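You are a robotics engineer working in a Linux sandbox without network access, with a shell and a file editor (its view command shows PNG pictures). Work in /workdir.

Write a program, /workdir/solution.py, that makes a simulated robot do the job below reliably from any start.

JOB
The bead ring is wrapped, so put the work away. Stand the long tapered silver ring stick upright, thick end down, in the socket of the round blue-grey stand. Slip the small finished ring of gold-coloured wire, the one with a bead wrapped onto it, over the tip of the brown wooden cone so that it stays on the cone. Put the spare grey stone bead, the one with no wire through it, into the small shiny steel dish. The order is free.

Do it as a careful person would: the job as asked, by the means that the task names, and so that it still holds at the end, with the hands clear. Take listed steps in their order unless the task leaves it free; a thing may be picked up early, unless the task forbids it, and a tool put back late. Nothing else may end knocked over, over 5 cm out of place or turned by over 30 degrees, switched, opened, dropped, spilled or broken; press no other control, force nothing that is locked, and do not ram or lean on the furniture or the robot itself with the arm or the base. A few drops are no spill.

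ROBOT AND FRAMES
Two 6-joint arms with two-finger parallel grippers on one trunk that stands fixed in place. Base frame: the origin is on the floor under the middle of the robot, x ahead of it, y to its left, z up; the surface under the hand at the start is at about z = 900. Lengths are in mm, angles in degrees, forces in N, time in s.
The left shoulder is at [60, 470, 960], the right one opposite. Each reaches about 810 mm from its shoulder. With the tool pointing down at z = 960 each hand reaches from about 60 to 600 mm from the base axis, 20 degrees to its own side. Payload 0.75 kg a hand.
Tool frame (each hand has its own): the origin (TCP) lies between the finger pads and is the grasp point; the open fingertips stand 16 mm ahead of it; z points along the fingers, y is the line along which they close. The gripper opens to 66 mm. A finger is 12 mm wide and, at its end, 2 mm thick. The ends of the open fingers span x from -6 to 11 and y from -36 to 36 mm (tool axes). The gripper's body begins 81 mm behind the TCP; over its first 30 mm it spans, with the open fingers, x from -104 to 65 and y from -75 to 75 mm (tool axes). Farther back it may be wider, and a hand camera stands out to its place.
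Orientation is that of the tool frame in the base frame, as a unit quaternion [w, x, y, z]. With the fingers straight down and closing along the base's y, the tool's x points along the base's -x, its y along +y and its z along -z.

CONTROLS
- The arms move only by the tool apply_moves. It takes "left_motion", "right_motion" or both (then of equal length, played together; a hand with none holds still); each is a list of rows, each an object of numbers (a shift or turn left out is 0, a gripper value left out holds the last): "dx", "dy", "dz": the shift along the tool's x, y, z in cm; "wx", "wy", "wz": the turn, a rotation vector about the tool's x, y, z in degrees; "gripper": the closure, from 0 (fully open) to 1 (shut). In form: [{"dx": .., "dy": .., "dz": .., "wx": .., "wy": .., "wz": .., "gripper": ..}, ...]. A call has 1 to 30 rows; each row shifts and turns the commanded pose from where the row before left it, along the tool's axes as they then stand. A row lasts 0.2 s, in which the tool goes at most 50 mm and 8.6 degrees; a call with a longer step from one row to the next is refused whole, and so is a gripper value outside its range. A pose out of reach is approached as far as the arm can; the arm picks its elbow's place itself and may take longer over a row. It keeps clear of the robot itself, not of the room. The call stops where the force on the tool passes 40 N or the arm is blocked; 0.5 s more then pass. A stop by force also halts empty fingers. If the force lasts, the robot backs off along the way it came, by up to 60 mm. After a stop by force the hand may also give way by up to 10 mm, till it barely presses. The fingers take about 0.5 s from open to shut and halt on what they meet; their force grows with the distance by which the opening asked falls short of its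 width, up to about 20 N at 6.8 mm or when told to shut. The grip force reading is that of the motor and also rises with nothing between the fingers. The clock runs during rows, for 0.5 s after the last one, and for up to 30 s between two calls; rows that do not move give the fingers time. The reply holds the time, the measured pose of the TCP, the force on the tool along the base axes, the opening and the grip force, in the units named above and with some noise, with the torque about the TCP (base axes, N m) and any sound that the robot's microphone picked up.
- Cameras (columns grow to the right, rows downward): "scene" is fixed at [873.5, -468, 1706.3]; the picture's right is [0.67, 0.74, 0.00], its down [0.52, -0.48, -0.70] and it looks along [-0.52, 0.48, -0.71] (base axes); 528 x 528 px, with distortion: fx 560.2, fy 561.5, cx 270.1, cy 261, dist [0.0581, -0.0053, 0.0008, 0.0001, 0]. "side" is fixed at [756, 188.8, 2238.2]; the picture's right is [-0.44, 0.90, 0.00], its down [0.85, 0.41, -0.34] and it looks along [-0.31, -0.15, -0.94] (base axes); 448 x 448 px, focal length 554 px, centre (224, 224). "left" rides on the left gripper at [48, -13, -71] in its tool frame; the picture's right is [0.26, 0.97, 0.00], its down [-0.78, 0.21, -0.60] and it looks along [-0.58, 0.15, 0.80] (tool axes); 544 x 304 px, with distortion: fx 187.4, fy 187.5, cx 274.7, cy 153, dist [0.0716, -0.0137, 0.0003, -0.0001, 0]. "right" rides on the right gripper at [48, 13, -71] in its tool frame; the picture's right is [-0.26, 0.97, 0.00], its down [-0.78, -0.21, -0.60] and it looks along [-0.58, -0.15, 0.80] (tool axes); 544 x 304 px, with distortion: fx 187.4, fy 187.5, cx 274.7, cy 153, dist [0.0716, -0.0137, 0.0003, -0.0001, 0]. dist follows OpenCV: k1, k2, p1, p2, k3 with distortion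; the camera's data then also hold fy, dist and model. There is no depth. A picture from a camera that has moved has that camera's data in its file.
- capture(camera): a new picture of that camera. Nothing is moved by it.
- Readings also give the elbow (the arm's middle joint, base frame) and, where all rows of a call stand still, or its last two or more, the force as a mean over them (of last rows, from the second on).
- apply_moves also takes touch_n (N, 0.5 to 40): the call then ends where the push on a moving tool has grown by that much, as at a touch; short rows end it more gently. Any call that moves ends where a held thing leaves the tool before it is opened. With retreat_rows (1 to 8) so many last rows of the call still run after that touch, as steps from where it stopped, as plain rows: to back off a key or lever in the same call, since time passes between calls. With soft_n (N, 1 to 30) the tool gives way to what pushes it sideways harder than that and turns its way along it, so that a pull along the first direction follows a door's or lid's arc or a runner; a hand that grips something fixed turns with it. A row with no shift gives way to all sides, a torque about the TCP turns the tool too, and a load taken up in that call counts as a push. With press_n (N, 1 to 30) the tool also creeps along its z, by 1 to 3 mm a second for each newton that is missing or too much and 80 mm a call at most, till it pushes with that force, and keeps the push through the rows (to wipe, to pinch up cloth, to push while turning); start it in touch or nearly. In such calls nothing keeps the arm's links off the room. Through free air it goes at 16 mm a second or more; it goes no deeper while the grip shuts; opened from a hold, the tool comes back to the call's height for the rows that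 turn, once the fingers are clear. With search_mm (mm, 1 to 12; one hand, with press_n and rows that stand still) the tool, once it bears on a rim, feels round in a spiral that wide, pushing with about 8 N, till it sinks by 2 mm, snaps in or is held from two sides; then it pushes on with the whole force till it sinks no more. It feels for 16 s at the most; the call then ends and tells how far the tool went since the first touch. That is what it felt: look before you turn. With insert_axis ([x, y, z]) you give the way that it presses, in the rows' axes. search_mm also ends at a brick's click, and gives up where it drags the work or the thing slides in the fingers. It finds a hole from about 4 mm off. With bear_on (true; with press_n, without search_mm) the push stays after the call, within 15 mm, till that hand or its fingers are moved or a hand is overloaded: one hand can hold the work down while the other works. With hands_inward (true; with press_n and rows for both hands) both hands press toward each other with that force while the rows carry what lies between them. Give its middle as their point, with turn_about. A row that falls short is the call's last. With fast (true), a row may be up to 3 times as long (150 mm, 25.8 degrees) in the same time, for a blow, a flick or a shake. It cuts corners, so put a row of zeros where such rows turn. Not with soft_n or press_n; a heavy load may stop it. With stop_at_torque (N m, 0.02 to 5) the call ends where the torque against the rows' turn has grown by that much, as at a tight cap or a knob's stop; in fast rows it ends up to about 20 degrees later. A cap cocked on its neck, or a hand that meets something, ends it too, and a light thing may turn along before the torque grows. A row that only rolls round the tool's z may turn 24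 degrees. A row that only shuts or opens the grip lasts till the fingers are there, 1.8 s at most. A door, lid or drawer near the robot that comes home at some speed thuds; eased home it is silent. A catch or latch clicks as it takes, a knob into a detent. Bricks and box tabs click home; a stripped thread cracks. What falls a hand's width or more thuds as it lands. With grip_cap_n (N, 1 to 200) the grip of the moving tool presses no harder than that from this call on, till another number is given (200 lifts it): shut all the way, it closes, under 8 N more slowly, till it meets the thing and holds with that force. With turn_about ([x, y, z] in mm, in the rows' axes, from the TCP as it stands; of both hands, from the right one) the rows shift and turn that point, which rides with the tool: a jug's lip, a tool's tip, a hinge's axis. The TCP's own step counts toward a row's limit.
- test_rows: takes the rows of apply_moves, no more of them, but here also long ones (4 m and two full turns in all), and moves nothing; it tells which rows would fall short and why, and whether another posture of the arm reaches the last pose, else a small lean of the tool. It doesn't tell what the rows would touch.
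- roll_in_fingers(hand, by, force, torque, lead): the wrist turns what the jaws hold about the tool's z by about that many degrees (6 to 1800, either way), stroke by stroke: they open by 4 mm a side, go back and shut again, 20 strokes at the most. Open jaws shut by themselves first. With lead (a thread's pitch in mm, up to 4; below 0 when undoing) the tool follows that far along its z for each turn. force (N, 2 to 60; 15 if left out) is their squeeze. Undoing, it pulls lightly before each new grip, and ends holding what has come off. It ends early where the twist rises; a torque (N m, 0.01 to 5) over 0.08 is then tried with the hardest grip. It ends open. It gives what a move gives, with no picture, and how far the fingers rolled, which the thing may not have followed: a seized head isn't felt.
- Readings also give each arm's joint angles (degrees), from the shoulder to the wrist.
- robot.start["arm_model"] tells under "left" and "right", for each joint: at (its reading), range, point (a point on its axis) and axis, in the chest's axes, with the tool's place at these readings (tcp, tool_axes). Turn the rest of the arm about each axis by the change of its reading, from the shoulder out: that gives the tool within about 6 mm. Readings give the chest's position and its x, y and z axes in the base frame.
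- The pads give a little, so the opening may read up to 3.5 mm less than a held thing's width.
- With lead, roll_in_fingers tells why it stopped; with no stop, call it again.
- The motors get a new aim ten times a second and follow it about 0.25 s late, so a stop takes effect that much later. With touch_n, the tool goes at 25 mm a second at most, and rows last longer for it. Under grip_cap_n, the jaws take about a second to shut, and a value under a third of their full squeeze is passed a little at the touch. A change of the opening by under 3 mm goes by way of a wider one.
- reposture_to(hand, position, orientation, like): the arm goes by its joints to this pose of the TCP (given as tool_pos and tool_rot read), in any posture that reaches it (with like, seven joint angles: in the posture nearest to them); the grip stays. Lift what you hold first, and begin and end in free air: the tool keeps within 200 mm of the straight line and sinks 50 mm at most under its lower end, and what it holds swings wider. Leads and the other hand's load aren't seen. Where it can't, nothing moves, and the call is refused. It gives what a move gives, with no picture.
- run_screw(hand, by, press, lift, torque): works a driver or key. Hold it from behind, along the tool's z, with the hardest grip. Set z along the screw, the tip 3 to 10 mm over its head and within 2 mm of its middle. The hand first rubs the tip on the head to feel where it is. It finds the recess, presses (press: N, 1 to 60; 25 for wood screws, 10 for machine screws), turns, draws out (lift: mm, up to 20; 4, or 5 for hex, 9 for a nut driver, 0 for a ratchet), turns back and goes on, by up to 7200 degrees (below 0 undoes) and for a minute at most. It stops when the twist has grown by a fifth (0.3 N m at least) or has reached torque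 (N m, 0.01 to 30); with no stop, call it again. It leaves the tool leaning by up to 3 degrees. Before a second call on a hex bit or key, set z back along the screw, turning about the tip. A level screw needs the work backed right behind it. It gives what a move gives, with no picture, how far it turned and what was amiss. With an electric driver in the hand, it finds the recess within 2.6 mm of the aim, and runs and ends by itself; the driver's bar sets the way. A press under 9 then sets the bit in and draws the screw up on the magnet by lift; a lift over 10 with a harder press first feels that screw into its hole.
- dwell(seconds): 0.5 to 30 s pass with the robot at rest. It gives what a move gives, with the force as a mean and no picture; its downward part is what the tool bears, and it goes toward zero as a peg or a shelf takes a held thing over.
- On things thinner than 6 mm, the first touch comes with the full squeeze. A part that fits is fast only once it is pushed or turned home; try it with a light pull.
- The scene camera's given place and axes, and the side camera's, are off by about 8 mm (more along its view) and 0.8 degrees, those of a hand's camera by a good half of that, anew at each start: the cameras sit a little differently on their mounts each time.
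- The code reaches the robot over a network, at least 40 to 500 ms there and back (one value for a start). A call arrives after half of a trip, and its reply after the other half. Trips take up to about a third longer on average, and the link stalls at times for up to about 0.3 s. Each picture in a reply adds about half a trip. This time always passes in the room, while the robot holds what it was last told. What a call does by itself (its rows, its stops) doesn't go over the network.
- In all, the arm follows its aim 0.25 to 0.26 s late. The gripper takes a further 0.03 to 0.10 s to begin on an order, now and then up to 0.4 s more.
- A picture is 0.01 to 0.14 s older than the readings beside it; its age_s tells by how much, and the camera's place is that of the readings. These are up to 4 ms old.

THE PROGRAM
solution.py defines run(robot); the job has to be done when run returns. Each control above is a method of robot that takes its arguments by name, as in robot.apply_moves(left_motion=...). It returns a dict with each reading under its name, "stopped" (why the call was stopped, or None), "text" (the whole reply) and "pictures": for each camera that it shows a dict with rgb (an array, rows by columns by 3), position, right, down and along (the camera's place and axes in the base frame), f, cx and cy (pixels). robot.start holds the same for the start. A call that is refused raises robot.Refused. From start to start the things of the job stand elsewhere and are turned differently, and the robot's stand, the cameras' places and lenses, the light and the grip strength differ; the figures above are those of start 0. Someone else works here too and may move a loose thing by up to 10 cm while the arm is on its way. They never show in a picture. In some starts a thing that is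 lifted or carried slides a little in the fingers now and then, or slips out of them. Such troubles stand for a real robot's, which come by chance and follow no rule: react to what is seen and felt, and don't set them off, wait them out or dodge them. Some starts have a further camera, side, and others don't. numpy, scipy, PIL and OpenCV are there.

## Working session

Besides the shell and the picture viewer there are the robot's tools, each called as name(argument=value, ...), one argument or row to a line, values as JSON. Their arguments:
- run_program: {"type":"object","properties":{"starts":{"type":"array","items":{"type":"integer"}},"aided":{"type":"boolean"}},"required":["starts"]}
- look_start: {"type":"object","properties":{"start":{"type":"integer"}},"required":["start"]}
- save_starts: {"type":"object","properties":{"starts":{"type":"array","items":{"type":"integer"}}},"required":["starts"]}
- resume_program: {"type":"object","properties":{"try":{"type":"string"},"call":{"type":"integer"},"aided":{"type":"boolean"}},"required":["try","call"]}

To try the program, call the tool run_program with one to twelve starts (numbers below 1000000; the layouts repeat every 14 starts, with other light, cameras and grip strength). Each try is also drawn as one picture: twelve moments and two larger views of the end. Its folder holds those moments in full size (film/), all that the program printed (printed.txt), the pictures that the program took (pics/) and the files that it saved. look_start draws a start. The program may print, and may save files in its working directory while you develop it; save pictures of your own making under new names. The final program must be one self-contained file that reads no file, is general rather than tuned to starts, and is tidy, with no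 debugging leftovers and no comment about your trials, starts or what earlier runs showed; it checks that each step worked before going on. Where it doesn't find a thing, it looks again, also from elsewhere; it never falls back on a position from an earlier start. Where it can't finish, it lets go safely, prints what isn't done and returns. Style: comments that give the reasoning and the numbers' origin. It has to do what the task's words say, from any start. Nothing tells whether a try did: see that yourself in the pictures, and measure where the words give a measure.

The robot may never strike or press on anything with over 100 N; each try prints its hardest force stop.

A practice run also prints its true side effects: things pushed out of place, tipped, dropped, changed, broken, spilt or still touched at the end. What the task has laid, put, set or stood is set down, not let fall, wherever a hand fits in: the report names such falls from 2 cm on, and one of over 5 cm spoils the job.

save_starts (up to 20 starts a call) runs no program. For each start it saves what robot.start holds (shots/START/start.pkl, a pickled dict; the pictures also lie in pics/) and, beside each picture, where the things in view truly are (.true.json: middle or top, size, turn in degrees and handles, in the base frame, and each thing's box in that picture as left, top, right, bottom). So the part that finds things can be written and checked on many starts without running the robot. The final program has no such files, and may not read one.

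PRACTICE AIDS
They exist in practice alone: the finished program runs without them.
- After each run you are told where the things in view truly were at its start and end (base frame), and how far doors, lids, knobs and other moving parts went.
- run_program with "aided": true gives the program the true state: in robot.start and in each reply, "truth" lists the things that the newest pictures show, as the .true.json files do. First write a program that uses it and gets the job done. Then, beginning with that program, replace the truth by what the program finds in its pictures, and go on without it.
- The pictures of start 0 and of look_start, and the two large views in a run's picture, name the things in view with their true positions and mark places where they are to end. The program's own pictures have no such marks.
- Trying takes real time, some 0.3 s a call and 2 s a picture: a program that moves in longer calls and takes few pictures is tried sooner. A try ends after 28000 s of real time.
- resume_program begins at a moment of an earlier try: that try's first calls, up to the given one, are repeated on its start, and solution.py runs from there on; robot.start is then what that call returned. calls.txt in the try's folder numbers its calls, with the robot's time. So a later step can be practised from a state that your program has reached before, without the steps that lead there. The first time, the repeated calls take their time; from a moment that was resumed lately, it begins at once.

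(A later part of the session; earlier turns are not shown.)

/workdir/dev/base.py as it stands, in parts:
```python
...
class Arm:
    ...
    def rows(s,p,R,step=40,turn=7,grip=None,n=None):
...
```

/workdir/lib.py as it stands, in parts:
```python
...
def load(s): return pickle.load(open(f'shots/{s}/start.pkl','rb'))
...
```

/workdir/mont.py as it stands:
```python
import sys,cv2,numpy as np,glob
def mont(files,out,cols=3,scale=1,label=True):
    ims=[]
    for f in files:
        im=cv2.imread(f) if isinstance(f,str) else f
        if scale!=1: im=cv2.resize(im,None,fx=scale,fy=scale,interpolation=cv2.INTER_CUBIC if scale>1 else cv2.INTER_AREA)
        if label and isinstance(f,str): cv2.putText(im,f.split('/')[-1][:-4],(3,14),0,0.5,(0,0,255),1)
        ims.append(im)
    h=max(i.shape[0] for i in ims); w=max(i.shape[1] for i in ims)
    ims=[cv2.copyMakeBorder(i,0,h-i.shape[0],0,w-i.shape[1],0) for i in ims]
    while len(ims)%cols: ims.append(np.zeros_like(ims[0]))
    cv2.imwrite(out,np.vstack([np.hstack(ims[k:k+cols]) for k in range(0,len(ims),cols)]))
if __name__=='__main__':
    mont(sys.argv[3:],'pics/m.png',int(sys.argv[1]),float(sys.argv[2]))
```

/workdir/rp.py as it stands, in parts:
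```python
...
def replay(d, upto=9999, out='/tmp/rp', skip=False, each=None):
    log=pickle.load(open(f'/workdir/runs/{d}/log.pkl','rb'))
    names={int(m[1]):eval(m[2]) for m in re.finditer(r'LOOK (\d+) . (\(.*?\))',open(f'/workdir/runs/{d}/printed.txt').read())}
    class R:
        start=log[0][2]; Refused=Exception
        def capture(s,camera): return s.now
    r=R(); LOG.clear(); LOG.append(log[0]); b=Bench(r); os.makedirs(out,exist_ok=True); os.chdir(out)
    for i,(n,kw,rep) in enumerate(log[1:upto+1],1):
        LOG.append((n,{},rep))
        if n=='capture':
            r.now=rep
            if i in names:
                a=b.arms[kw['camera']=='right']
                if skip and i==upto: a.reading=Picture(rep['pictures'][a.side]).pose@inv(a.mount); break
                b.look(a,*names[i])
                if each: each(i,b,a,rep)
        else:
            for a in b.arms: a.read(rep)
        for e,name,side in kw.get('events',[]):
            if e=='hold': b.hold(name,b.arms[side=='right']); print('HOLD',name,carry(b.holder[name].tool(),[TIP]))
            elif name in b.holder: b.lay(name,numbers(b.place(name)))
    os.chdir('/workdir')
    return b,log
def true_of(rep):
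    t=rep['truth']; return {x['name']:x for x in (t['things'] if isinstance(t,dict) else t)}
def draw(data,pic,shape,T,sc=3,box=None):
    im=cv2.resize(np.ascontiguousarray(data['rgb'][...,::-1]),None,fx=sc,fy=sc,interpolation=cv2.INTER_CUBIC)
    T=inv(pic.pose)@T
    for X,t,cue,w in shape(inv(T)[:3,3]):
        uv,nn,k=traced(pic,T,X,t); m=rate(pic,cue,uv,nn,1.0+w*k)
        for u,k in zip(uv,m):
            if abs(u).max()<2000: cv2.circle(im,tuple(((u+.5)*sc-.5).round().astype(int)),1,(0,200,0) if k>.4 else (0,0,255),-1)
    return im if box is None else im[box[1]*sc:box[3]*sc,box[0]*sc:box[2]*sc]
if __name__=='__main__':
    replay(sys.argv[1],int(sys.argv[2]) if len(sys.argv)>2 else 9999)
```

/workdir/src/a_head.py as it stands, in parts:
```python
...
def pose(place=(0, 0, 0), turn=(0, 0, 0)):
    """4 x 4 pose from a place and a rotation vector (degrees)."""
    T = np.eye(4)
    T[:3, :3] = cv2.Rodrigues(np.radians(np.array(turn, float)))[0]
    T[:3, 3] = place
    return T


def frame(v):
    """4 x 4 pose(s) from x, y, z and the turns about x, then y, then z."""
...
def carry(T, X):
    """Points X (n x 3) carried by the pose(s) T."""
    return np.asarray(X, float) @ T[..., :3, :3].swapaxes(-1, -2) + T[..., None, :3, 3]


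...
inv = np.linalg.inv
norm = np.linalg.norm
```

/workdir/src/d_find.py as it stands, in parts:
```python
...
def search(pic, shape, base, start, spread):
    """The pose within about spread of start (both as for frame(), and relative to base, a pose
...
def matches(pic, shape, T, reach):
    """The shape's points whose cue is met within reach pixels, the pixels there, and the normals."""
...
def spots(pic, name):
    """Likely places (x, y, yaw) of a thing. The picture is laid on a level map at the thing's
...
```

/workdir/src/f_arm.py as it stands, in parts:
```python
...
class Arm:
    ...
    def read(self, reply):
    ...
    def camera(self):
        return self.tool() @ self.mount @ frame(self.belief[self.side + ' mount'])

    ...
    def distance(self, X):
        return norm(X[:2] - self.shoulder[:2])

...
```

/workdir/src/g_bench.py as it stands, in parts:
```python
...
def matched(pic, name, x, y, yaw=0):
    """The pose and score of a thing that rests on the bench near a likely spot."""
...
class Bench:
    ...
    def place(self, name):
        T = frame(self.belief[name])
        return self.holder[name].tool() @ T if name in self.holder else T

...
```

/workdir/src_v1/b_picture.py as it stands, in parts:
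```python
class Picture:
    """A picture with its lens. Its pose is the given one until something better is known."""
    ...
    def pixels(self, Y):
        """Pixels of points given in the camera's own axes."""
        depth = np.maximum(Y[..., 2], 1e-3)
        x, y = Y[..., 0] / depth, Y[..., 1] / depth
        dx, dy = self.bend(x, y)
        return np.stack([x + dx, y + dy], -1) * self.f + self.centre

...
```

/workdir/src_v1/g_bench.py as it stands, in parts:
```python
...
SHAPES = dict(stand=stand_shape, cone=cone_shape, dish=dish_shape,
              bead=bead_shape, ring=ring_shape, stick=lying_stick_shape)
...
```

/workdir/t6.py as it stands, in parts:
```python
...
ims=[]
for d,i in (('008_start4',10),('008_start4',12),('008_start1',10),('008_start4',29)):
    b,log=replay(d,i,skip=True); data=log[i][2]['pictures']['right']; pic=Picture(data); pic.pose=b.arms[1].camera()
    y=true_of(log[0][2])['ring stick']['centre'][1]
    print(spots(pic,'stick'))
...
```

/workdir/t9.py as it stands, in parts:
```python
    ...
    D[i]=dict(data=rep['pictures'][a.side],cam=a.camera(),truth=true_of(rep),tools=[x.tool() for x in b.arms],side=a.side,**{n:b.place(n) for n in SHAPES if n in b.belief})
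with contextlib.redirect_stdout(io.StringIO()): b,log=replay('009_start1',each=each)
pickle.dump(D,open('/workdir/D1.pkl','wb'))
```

```bash
cd /workdir && cat > t11.py <<'E'
exec(open('rp.py').read().split("if __name__")[0])
import io, contextlib
S=[]
for d,i in (('009_start1',10),('009_start10',10),('009_start0',10),('008_start4',10),('008_start4',12),('008_start1',10)):
    with contextlib.redirect_stdout(io.StringIO()): b,log=replay(d,i,skip=True)
    side=log[i][1]['camera']; a=b.arms[side=='right']
    S.append(dict(data=log[i][2]['pictures'][side],cam=a.camera(),y=true_of(log[0][2])['ring stick']['centre'][1],name=f'{d} {i}'))
pickle.dump(S,open('/workdir/S.pkl','wb'))
E
timeout 400 python3 t11.py | head; cat > t12.py <<'E'
exec(open('rp.py').read().split("if __name__")[0])
S=pickle.load(open('S.pkl','rb')); ims=[]
for d in S:
    pic=Picture(d['data']); pic.pose=d['cam']
    print(d['name'],d['y'])
    R=[matched(pic,'stick',*sp) for sp in spots(pic,'stick')]
    for sp,(v,sc) in zip(spots(pic,'stick'),R): print('   ',sp,v,round(sc,2))
    v,sc=search(pic,lying_stick_shape,inv(pic.pose),(610,d['y'],911.3,0,1.8,0),np.array((15,12,0,0,0,3))); print('   true',v,round(sc,2))
    ims.append(draw(d['data'],pic,lying_stick_shape,frame(v),3,(170,0,380,220)))
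mont(ims,'pics/m.png',3)
E
timeout 200 python3 t12.py | head -50
```

```text
009_start1 10 -211.0
    [ 608. -208.    0.] [ 612.92 -206.93  911.3    -0.      1.8    -0.24] 0.62
    [ 688. -208.  180.] [ 662.81 -208.08  911.3     0.      1.8   178.22] 0.55
    [ 788. -210.    0.] [ 762.22 -209.78  911.3     0.      1.8     3.01] 0.08
    [ 868. -210.  180.] [ 879.68 -192.9   911.3     0.      1.8  -171.02] 0.05
   true [ 612.88 -206.89  911.3     0.      1.8    -0.09] 0.62
009_start10 10 -61.0
    [520. -62.   0.] [607.98 -65.26 911.3    0.     1.8    0.03] 0.57
    [600. -62. 180.] [532.28 -63.9  911.3    0.     1.8  179.45] 0.6
    [677.9  -68.79 176.  ] [673.45 -70.29 911.3    0.     1.8  174.69] 0.22
    [598.1  -63.21 356.  ] [607.92 -65.34 911.3   -0.     1.8    0.04] 0.57
   true [607.97 -65.29 911.3    0.     1.8    0.09] 0.57
009_start0 10 39.0
    [602.  40.   0.] [606.55  39.24 911.3    0.     1.8    0.44] 0.66
    [682.  40. 180.] [ 653.39   40.72  911.3     0.      1.8  -177.79] 0.56
    [ 544.6  -665.98   88.  ] [ 561.49 -664.26  911.3     0.      1.8    90.92] 0.13
    [ 547.4  -586.02  268.  ] [ 554.66 -542.88  911.3    -0.      1.8   -84.7 ] 0.14
   true [606.56  39.37 911.3    0.     1.8    0.56] 0.66
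008_start4 10 -111.0
    [ 709.9  -114.79  176.  ] [ 699.37 -109.89  911.3     0.      1.8   177.51] 0.32
    [ 630.1  -109.21  356.  ] [ 606.24 -107.15  911.3    -0.      1.8     0.6 ] 0.62
    [587.64 455.96  72.  ] [532.85 380.41 911.3   -0.     1.8   66.32] -0.0
    [612.36 532.04 252.  ] [ 625.56  517.9   911.3     0.      1.8  -107.27] 0.0
   true [ 606.2  -107.2   911.3     0.      1.8     0.56] 0.62
008_start4 12 -111.0
    [ 712. -108.    0.] [ 753.93 -112.39  911.3     0.      1.8     2.7 ] 0.12
    [ 792. -108.  180.] [ 893.64 -110.73  911.3     0.      1.8   178.07] 0.1
    [ 681.9  -106.79  176.  ] [ 654.96 -108.21  911.3     0.      1.8   175.31] 0.46
    [ 602.1  -101.21  356.  ] [ 598.08 -104.8   911.3     0.      1.8    -0.19] 0.49
   true [ 606.87 -104.71  911.3     0.      1.8    -0.34] 0.48
008_start1 10 -211.0
    [ 610. -208.    0.] [ 611.24 -207.04  911.3     0.      1.8    -0.09] 0.7
    [ 690. -208.  180.] [ 659.64 -208.13  911.3     0.      1.8   177.59] 0.53
    [ 778. -210.    0.] [ 712.58 -212.38  911.3     0.      1.8     2.13] 0.13
    [ 858. -210.  180.] [ 876.08 -196.62  911.3     0.      1.8  -172.54] 0.11
   true [ 611.23 -207.07  911.3     0.      1.8    -0.13] 0.7
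```

View /workdir/pics/m.png

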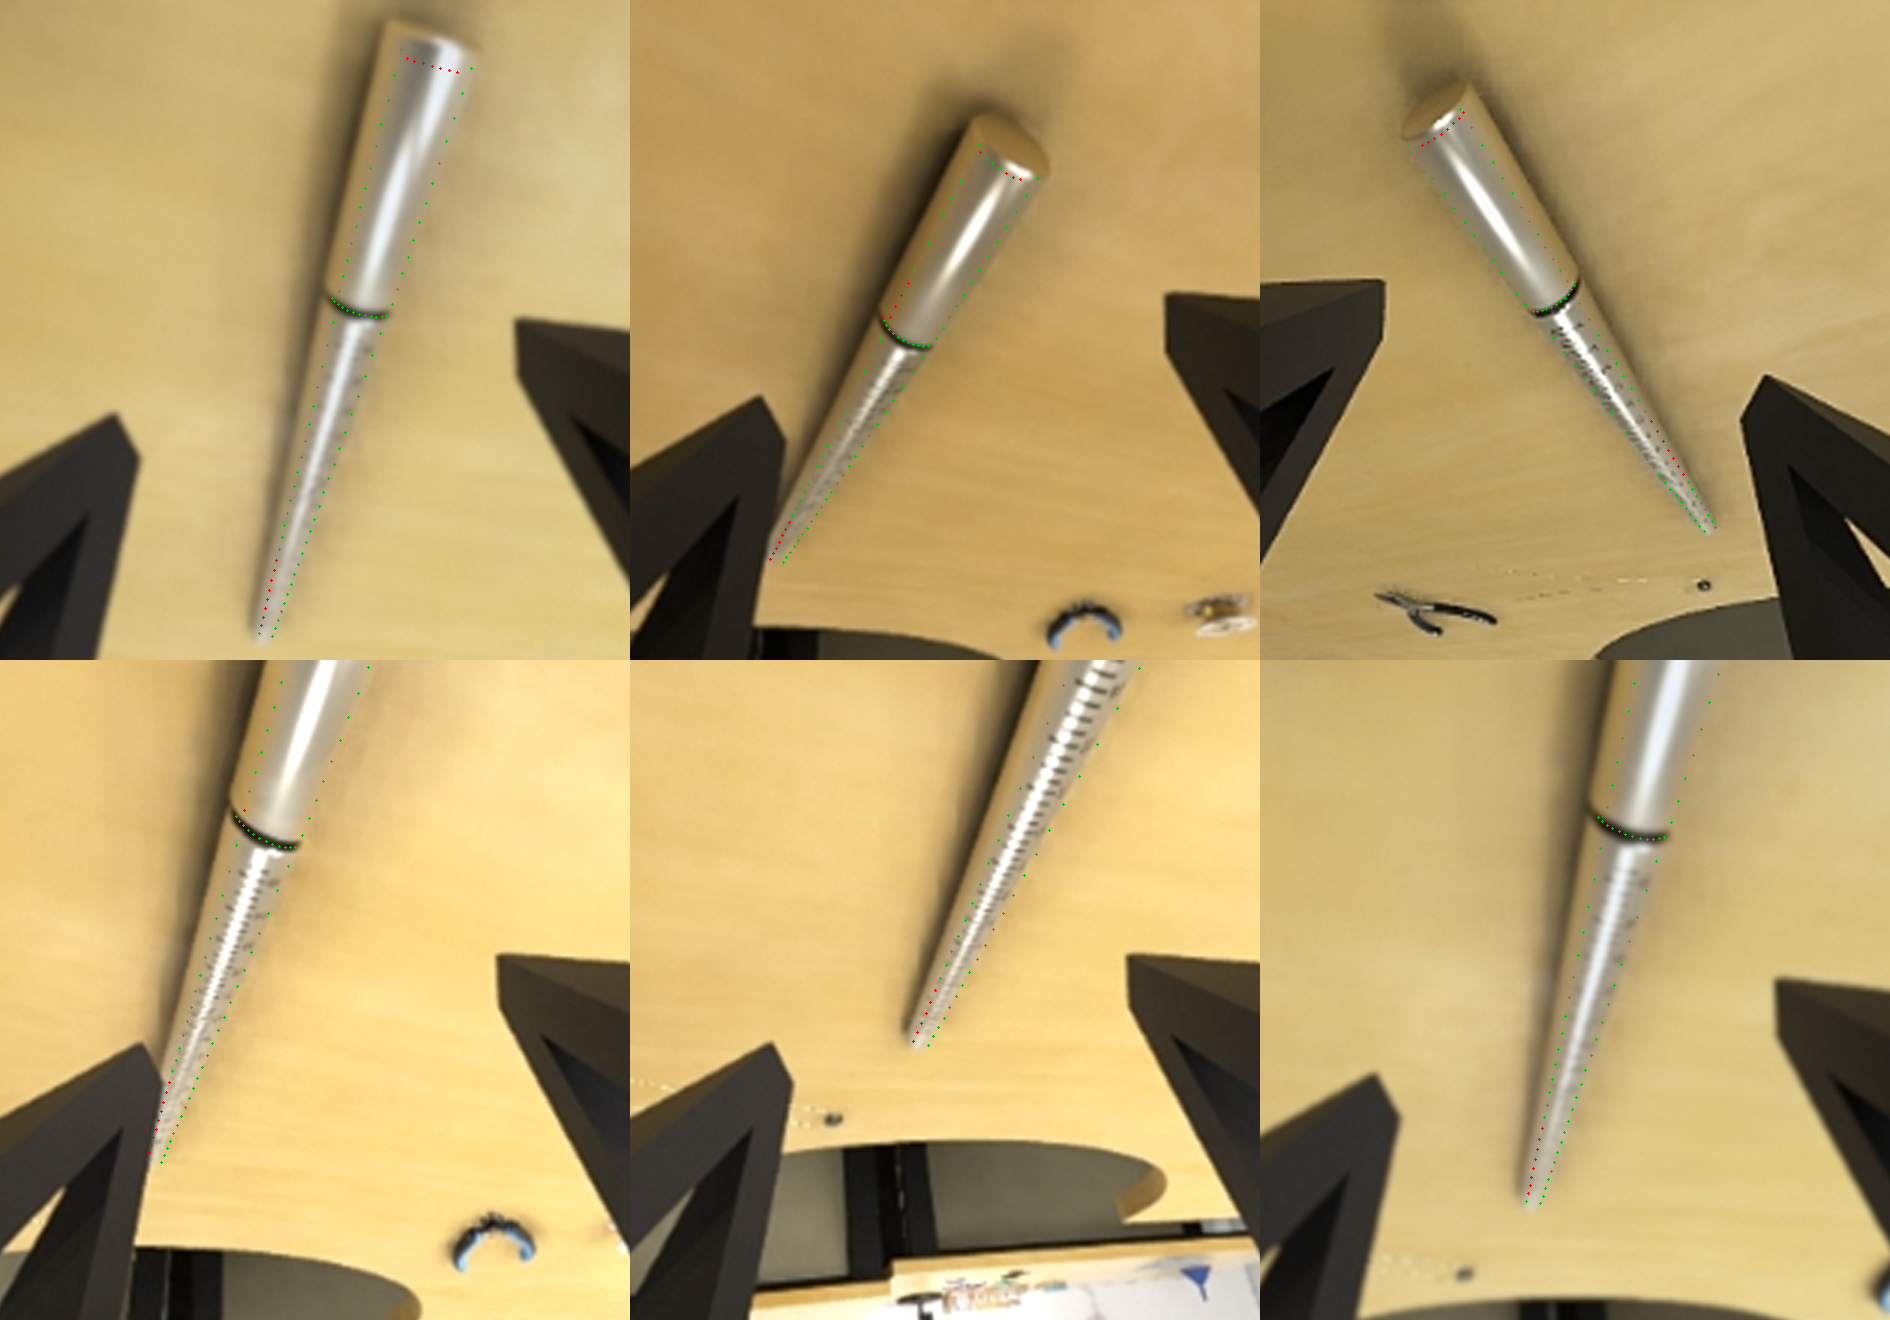

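```bash
cd /workdir && cat > t13.py <<'E'
exec(open('rp.py').read().split("if __name__")[0])
import io, contextlib
from scipy.optimize import least_squares
d=sys.argv[1]; rows=[]
def each(i,b,a,rep):
    rows.append(dict(i=i,side=a.side,q=a.q.copy(),reading=a.reading.copy(),data=rep['pictures'][a.side],cam=a.camera(),play=b.belief[a.side+' play'],names=list(_say),places={n:b.place(n) for n in SHAPES if n in b.belief and n not in b.holder},truth=true_of(rep),gap=a.gap))
with contextlib.redirect_stdout(io.StringIO()): b,log=replay(d,int(sys.argv[2]),each=each)
pickle.dump((rows,{n:b.belief[n] for n in b.belief.slots}),open(f'/workdir/R_{d}.pkl','wb'))
for r in rows:
    a=b.arms[r['side']=='right']; a.q=r['q']; a.reading=r['reading']; b.belief.x[b.belief.slots[a.side+' play']]=0
    cam0=a.camera(); pic=Picture(r['data']); out=[]
    for n in ('stand','cone','dish'):
        if n not in r['places']: continue
        T=inv(r['cam'])@r['places'][n]
        if norm(T[:3,3])>330 or T[2,3]<30: continue
        X,uv,nn=matches(pic,SHAPES[n],T,2)
        if len(X)<55: continue
        f=lambda v:((pic.pixels(carry(T@pose(v),X))-uv)*nn).sum(-1)
        v=least_squares(f,np.zeros(3),loss='cauchy',f_scale=0.5).x
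        out.append(f"{n} d={norm(T[:3,3]):.0f} dz={(cam0@T@pose(v))[2,3]-900:+.1f}")
    print(r['i'],r['side'][0],f"reach={a.distance(cam0[:3,3]):.0f} z={cam0[2,3]:.0f} play={r['play']} dcam={(r['cam']-cam0)[:3,3]}",*out)
E
(timeout 280 python3 t13.py 009_start1 100 | head -50) > /tmp/a.txt & (timeout 280 python3 t13.py 009_start0 100 | head -40) > /tmp/b.txt; wait; cat /tmp/a.txt /tmp/b.txt
```

```text
3 l reach=510 z=1086 play=[-0.    0.01  0.    0.03 -0.04  0.01] dcam=[-4.39 -5.06 -0.96] cone d=200 dz=+1.3
5 l reach=524 z=1082 play=[ 0.01  0.   -0.01  0.05 -0.04 -0.03] dcam=[-4.78 -3.26 -0.85] stand d=205 dz=+0.6 cone d=220 dz=+1.0
8 r reach=435 z=1097 play=[-0.02 -0.03 -0.01  0.04 -0.03  0.03] dcam=[-1.46  0.4  -0.08] stand d=209 dz=-1.1 cone d=272 dz=-3.0
10 r reach=491 z=1092 play=[-0.   -0.04 -0.02  0.04 -0.    0.01] dcam=[-1.61  1.17  0.55]
12 r reach=373 z=1092 play=[-0.    0.02  0.02  0.01  0.06  0.  ] dcam=[-1.23  1.21 -0.15] dish d=198 dz=-0.1
14 r reach=181 z=1097 play=[ 0.   -0.01 -0.02  0.13  0.13 -0.03] dcam=[-0.99  0.88  1.2 ] dish d=312 dz=-4.6
16 r reach=238 z=1020 play=[0.02 0.03 0.04 0.21 0.05 0.06] dcam=[-0.2   1.74  0.26]
20 r reach=232 z=983 play=[0.03 0.07 0.08 0.24 0.05 0.04] dcam=[-0.59  1.65 -0.34]
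24 r reach=377 z=1036 play=[-0.    0.01  0.01  0.08  0.09 -0.  ] dcam=[-1.26  0.86  0.24] dish d=145 dz=-0.3
29 r reach=379 z=1033 play=[ 0.    0.02  0.02  0.04  0.13 -0.  ] dcam=[-1.52  0.74  0.24] dish d=141 dz=-0.2
31 r reach=360 z=1097 play=[-0.01  0.01 -0.   -0.07  0.07  0.01] dcam=[-1.37  0.4   0.41] dish d=207 dz=-0.6
34 l reach=478 z=1097 play=[-0.    0.02  0.01  0.06 -0.02  0.01] dcam=[-2.32 -2.22 -1.38] cone d=225 dz=+1.7
37 l reach=534 z=1024 play=[-0.02 -0.12 -0.03 -0.06  0.13  0.04] dcam=[-2.05 -1.57  0.36]
41 l reach=533 z=994 play=[-0.02 -0.14 -0.04  0.01  0.13  0.14] dcam=[-1.89 -1.54  0.85]
44 l reach=532 z=1014 play=[-0.02 -0.11 -0.03  0.01  0.1   0.11] dcam=[-2.11 -1.65  0.54]
47 l reach=526 z=1076 play=[-0.    0.02  0.   -0.06 -0.01 -0.06] dcam=[-2.45 -1.34 -0.49] stand d=221 dz=+0.7
49 l reach=526 z=1054 play=[ 0.01  0.03  0.01 -0.02 -0.05 -0.08] dcam=[-2.36 -1.49 -0.74] stand d=203 dz=+0.9
51 l reach=526 z=1022 play=[-0.04  0.01  0.06 -0.01 -0.    0.06] dcam=[-2.28 -1.05 -0.86] cone d=136 dz=+1.0
55 l reach=525 z=1072 play=[-0.01 -0.01  0.04 -0.02  0.03  0.04] dcam=[-2.24 -1.05 -0.49] stand d=218 dz=+0.9
57 l reach=492 z=1089 play=[ 0.   -0.    0.03 -0.02  0.03  0.01] dcam=[-2.21 -1.05 -0.48] cone d=211 dz=+1.3
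60 r reach=488 z=1094 play=[-0.02  0.18  0.04 -0.07 -0.21 -0.01] dcam=[-0.49  0.56 -3.07]
62 r reach=512 z=1021 play=[ 0.01  0.27  0.13  0.08  0.03 -0.18] dcam=[-1.63  0.8  -4.66]
67 r reach=512 z=986 play=[ 0.02  0.16  0.12  0.05  0.24 -0.31] dcam=[-2.47  0.36 -3.36]
74 r reach=445 z=1025 play=[ 0.03 -0.15 -0.14  0.25 -0.25 -0.02] dcam=[-0.3   2.38  0.94]
76 r reach=504 z=1025 play=[ 0.02 -0.2  -0.15  0.2  -0.11  0.12] dcam=[-1.27  1.87  1.67]
80 r reach=506 z=986 play=[ 0.08 -0.26 -0.18  0.37  0.04 -0.24] dcam=[-2.08  2.35  3.05]
83 r reach=508 z=1032 play=[ 0.05 -0.15 -0.1   0.22  0.03 -0.14] dcam=[-2.5   1.52  1.6 ]
87 l reach=445 z=1059 play=[-0.04 -0.01  0.01 -0.01 -0.03  0.1 ] dcam=[-0.36  0.11 -0.36] stand d=251 dz=-0.0
89 l reach=460 z=1056 play=[ 0.03 -0.09 -0.01  0.09  0.06 -0.17] dcam=[-0.47  0.25  0.56] stand d=248 dz=-0.3 cone d=286 dz=-1.0
96 l reach=450 z=1057 play=[-0.01 -0.01 -0.01  0.03 -0.    0.06] dcam=[-0.05 -0.05  0.12] stand d=246 dz=-0.3
98 l reach=450 z=1057 play=[-0.01 -0.04 -0.01 -0.    0.02  0.03] dcam=[-0.02  0.12  0.36] stand d=247 dz=-0.2
2 l reach=329 z=1102 play=[-0.    0.    0.    0.03  0.01  0.  ] dcam=[-2.74 -0.89  1.45] stand d=259 dz=-0.8 cone d=213 dz=-0.4
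4 l reach=361 z=1101 play=[0.01 0.02 0.   0.   0.   0.01] dcam=[-1.84  0.91  1.09] stand d=211 dz=-1.2 cone d=254 dz=-1.9
7 r reach=544 z=1055 play=[ 0.02 -0.    0.   -0.04  0.01 -0.02] dcam=[1.72 0.04 0.04] stand d=231 dz=+0.5
10 l reach=525 z=1083 play=[-0.    0.22  0.14  0.04  0.15  0.02] dcam=[ 0.56  2.08 -3.17]
13 r reach=456 z=1094 play=[ 0.   -0.02 -0.01 -0.05  0.    0.  ] dcam=[ 1.21 -0.81  0.53] dish d=201 dz=-0.7
15 r reach=349 z=1092 play=[ 0.    0.04  0.01 -0.07 -0.01  0.01] dcam=[ 1.01  0.28 -0.15]
17 r reach=379 z=1020 play=[ 0.01 -0.    0.02 -0.06  0.01  0.  ] dcam=[ 0.79 -0.06 -0.13]
21 r reach=380 z=983 play=[0.01 0.01 0.02 0.   0.01 0.02] dcam=[ 0.7   0.09 -0.19]
25 r reach=461 z=1040 play=[ 0.01 -0.01 -0.01 -0.1   0.   -0.  ] dcam=[ 0.79 -0.3   0.01]
30 r reach=462 z=1032 play=[ 0.   -0.02 -0.02 -0.08  0.01  0.  ] dcam=[ 0.64 -0.25  0.29] dish d=141 dz=-0.4
32 r reach=444 z=1095 play=[ 0.01 -0.03 -0.02 -0.04  0.01 -0.  ] dcam=[ 0.46 -0.16  0.44] dish d=205 dz=-1.1
35 l reach=252 z=1104 play=[ 0.   -0.02 -0.04 -0.01 -0.13 -0.02] dcam=[ 0.25  1.4  -0.19] cone d=255 dz=-0.3
38 l reach=335 z=1026 play=[ 0.   -0.11 -0.09  0.1  -0.08 -0.06] dcam=[0.47 0.32 1.21]
42 l reach=337 z=988 play=[ 0.   -0.09 -0.06  0.05 -0.06 -0.01] dcam=[0.53 0.39 1.08]
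45 l reach=335 z=1012 play=[ 0.   -0.1  -0.07  0.1  -0.05 -0.05] dcam=[0.44 0.41 1.15]
48 l reach=347 z=1085 play=[-0.02 -0.07 -0.06 -0.02  0.02 -0.03] dcam=[0.24 1.54 1.15]
51 l reach=348 z=1070 play=[-0.02 -0.06 -0.03 -0.01 -0.03 -0.05] dcam=[0.42 1.62 0.87]
53 l reach=348 z=1036 play=[-0.02 -0.07  0.01 -0.05  0.04 -0.04] dcam=[0.3  1.9  0.84]
57 l reach=350 z=1078 play=[-0.01 -0.12  0.02  0.02  0.01  0.13] dcam=[0.13 1.68 1.13] cone d=184 dz=-1.1
59 l reach=331 z=1102 play=[-0.01 -0.12  0.    0.04  0.04  0.09] dcam=[0.07 1.67 1.24] cone d=213 dz=-0.9
61 l reach=528 z=1084 play=[-0.03  0.17  0.1   0.47  0.01  0.52] dcam=[-0.69 -1.31 -1.86]
63 l reach=599 z=997 play=[-0.03  0.06  0.02  0.02  0.02  0.16] dcam=[ 0.21  0.07 -0.7 ]
```

```bash
cd /workdir; ls; ls src runs; wc -l src/*; cat build.sh; cat src/a_head.py src/b_picture.py
```

```text
D1.pkl
R_009_start0.pkl
R_009_start1.pkl
S.pkl
__pycache__
an1.py
an2.py
an3.py
an4.py
an5.py
an6.py
build.sh
crop.py
dev
fit3.pkl
lib.py
mont.py
pics
rp.py
runs
shots
solution.py
src
src_v1
start0
t1.py
t10.py
t11.py
t12.py
t13.py
t2.py
t3.py
t4.py
t5.py
t6.py
t7.py
t8.py
t9.py
runs:
002_start0
003_start0
004_start1
004_start2
004_start4
005_start1
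006_start1
008_start1
008_start4
009_start0
009_start1
009_start10

src:
a_head.py
b_picture.py
c_shapes.py
d_find.py
e_belief.py
f_arm.py
g_bench.py
h_jobs.py
   55 src/a_head.py
   65 src/b_picture.py
  170 src/c_shapes.py
  101 src/d_find.py
   78 src/e_belief.py
  186 src/f_arm.py
  230 src/g_bench.py
  235 src/h_jobs.py
 1120 total
#!/bin/bash
# build.sh dev|final
cd /workdir
cat src/[a-z]_*.py > solution.py
[ "$1" = final ] || cat dev/wrap.py >> solution.py
python3 -m py_compile solution.py && wc -l solution.py
import cv2
import numpy as np
from scipy.ndimage import maximum_filter1d
from scipy.spatial.transform import Rotation

TABLE = 900.0


def unit(v):
    return v / np.linalg.norm(v, axis=-1, keepdims=True)


def pose(place=(0, 0, 0), turn=(0, 0, 0)):
    """4 x 4 pose from a place and a rotation vector (degrees)."""
    T = np.eye(4)
    T[:3, :3] = cv2.Rodrigues(np.radians(np.array(turn, float)))[0]
    T[:3, 3] = place
    return T


def frame(v):
    """4 x 4 pose(s) from x, y, z and the turns about x, then y, then z."""
    v = np.asarray(v, float)
    T = np.zeros(v.shape[:-1] + (4, 4))
    T[..., :3, :3] = Rotation.from_euler('xyz', v[..., 3:], degrees=True).as_matrix()
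    T[..., :3, 3] = v[..., :3]
    T[..., 3, 3] = 1
    return T


def numbers(T):
    """The inverse of frame()."""
    return np.r_[T[:3, 3], Rotation.from_matrix(T[:3, :3]).as_euler('xyz', degrees=True)]


def turn_of(T):
    return Rotation.from_matrix(T[:3, :3]).as_rotvec(degrees=True)


def carry(T, X):
    """Points X (n x 3) carried by the pose(s) T."""
    return np.asarray(X, float) @ T[..., :3, :3].swapaxes(-1, -2) + T[..., None, :3, 3]


def heading(yaw):
    return np.array([np.cos(np.radians(yaw)), np.sin(np.radians(yaw)), 0])


def wrap(angle):
    return (angle + 180) % 360 - 180


inv = np.linalg.inv
norm = np.linalg.norm


class Picture:
    """A picture with its lens. Its pose is the given one until something better is known."""

    def __init__(self, data):
        axes = np.array([data['right'], data['down'], data['along']]).T
        self.pose = pose(data['position'], Rotation.from_matrix(axes).as_rotvec(degrees=True))
        self.f = np.array([data['f'], data.get('fy', data['f'])])
        self.centre = np.array([data['cx'], data['cy']]) - 0.5  # pixel 0 spans 0 to 1
        self.dist = np.array(data.get('dist', np.zeros(5)), float)
        rgb = np.asarray(data['rgb'], np.float32) + 4  # keeps ratios calm in black parts
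        self.size = np.array(rgb.shape[1::-1])
        # All colours are taken relative to the wood, which cancels exposure and colour cast.
        # The wood is the median of the yellower half of what lies on the bench.
        grid = np.mgrid[:self.size[0]:4, :self.size[1]:4].reshape(2, -1).T
        seen = rgb[grid[:, 1], grid[:, 0]][on_bench(self.on_plane(grid, TABLE))]
        seen = seen if len(seen) > 50 else rgb.reshape(-1, 3)
        yellow = seen[:, 1] - seen[:, 2]
        self.wood = np.median(seen[yellow >= np.percentile(yellow, 50)], axis=0)
        self.rgb = cv2.GaussianBlur(rgb / self.wood, (0, 0), 0.6)

    def bend(self, x, y):
        k1, k2, p1, p2, k3 = self.dist
        r2 = np.minimum(x * x + y * y, 3.5)  # the polynomial folds back beyond the corners
        k = r2 * (k1 + r2 * (k2 + r2 * k3))
        return x * k + 2 * p1 * x * y + p2 * (r2 + 2 * x * x), y * k + p1 * (r2 + 2 * y * y) + 2 * p2 * x * y

    def pixels(self, Y):
        """Pixels of points given in the camera's own axes."""
        depth = np.maximum(Y[..., 2], 1e-3)
        x, y = Y[..., 0] / depth, Y[..., 1] / depth
        dx, dy = self.bend(x, y)
        return np.stack([x + dx, y + dy], -1) * self.f + self.centre

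    def project(self, X):
        return self.pixels(carry(inv(self.pose), np.atleast_2d(X)))

    def on_plane(self, uv, z):
        """Where the pixels' rays meet the level plane at height z; far off if they don't."""
        x0, y0 = x, y = np.moveaxis((np.asarray(uv, float) - self.centre) / self.f, -1, 0)
        for _ in range(6):
            dx, dy = self.bend(x, y)
            x, y = x0 - dx, y0 - dy
        ray = np.stack([x, y, np.ones_like(x)], -1) @ self.pose[:3, :3].T
        return self.pose[:3, 3] + ray * ((z - self.pose[2, 3]) / np.minimum(ray[..., 2:], -1e-3))

    def shows(self, uv, margin=2):
        return ((uv >= margin) & (uv <= self.size - 1 - margin)).all(-1)

    def sample(self, uv):
        at = np.clip(uv, -9, 9999).astype(np.float32).reshape(-1, uv.shape[-2], 2)
        out = cv2.remap(self.rgb, at, None, cv2.INTER_LINEAR, borderMode=cv2.BORDER_REPLICATE)
        return out.reshape(uv.shape[:-1] + (3,))


def on_bench(X):
    """The part of the bench that the arms reach (810 mm from shoulders at x = 60)."""
    return (X[..., 0] > 190) & (X[..., 0] < 830) & (np.abs(X[..., 1]) < 640)


def tones(rgb):
    """Lightness, blueness and redness of colours relative to the wood (1, 0, 0 for wood)."""
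    r, g, b = np.moveaxis(rgb, -1, 0)
    return (r + g) / 2, (b - g) / (b + g), (r - g) / (r + g)
```

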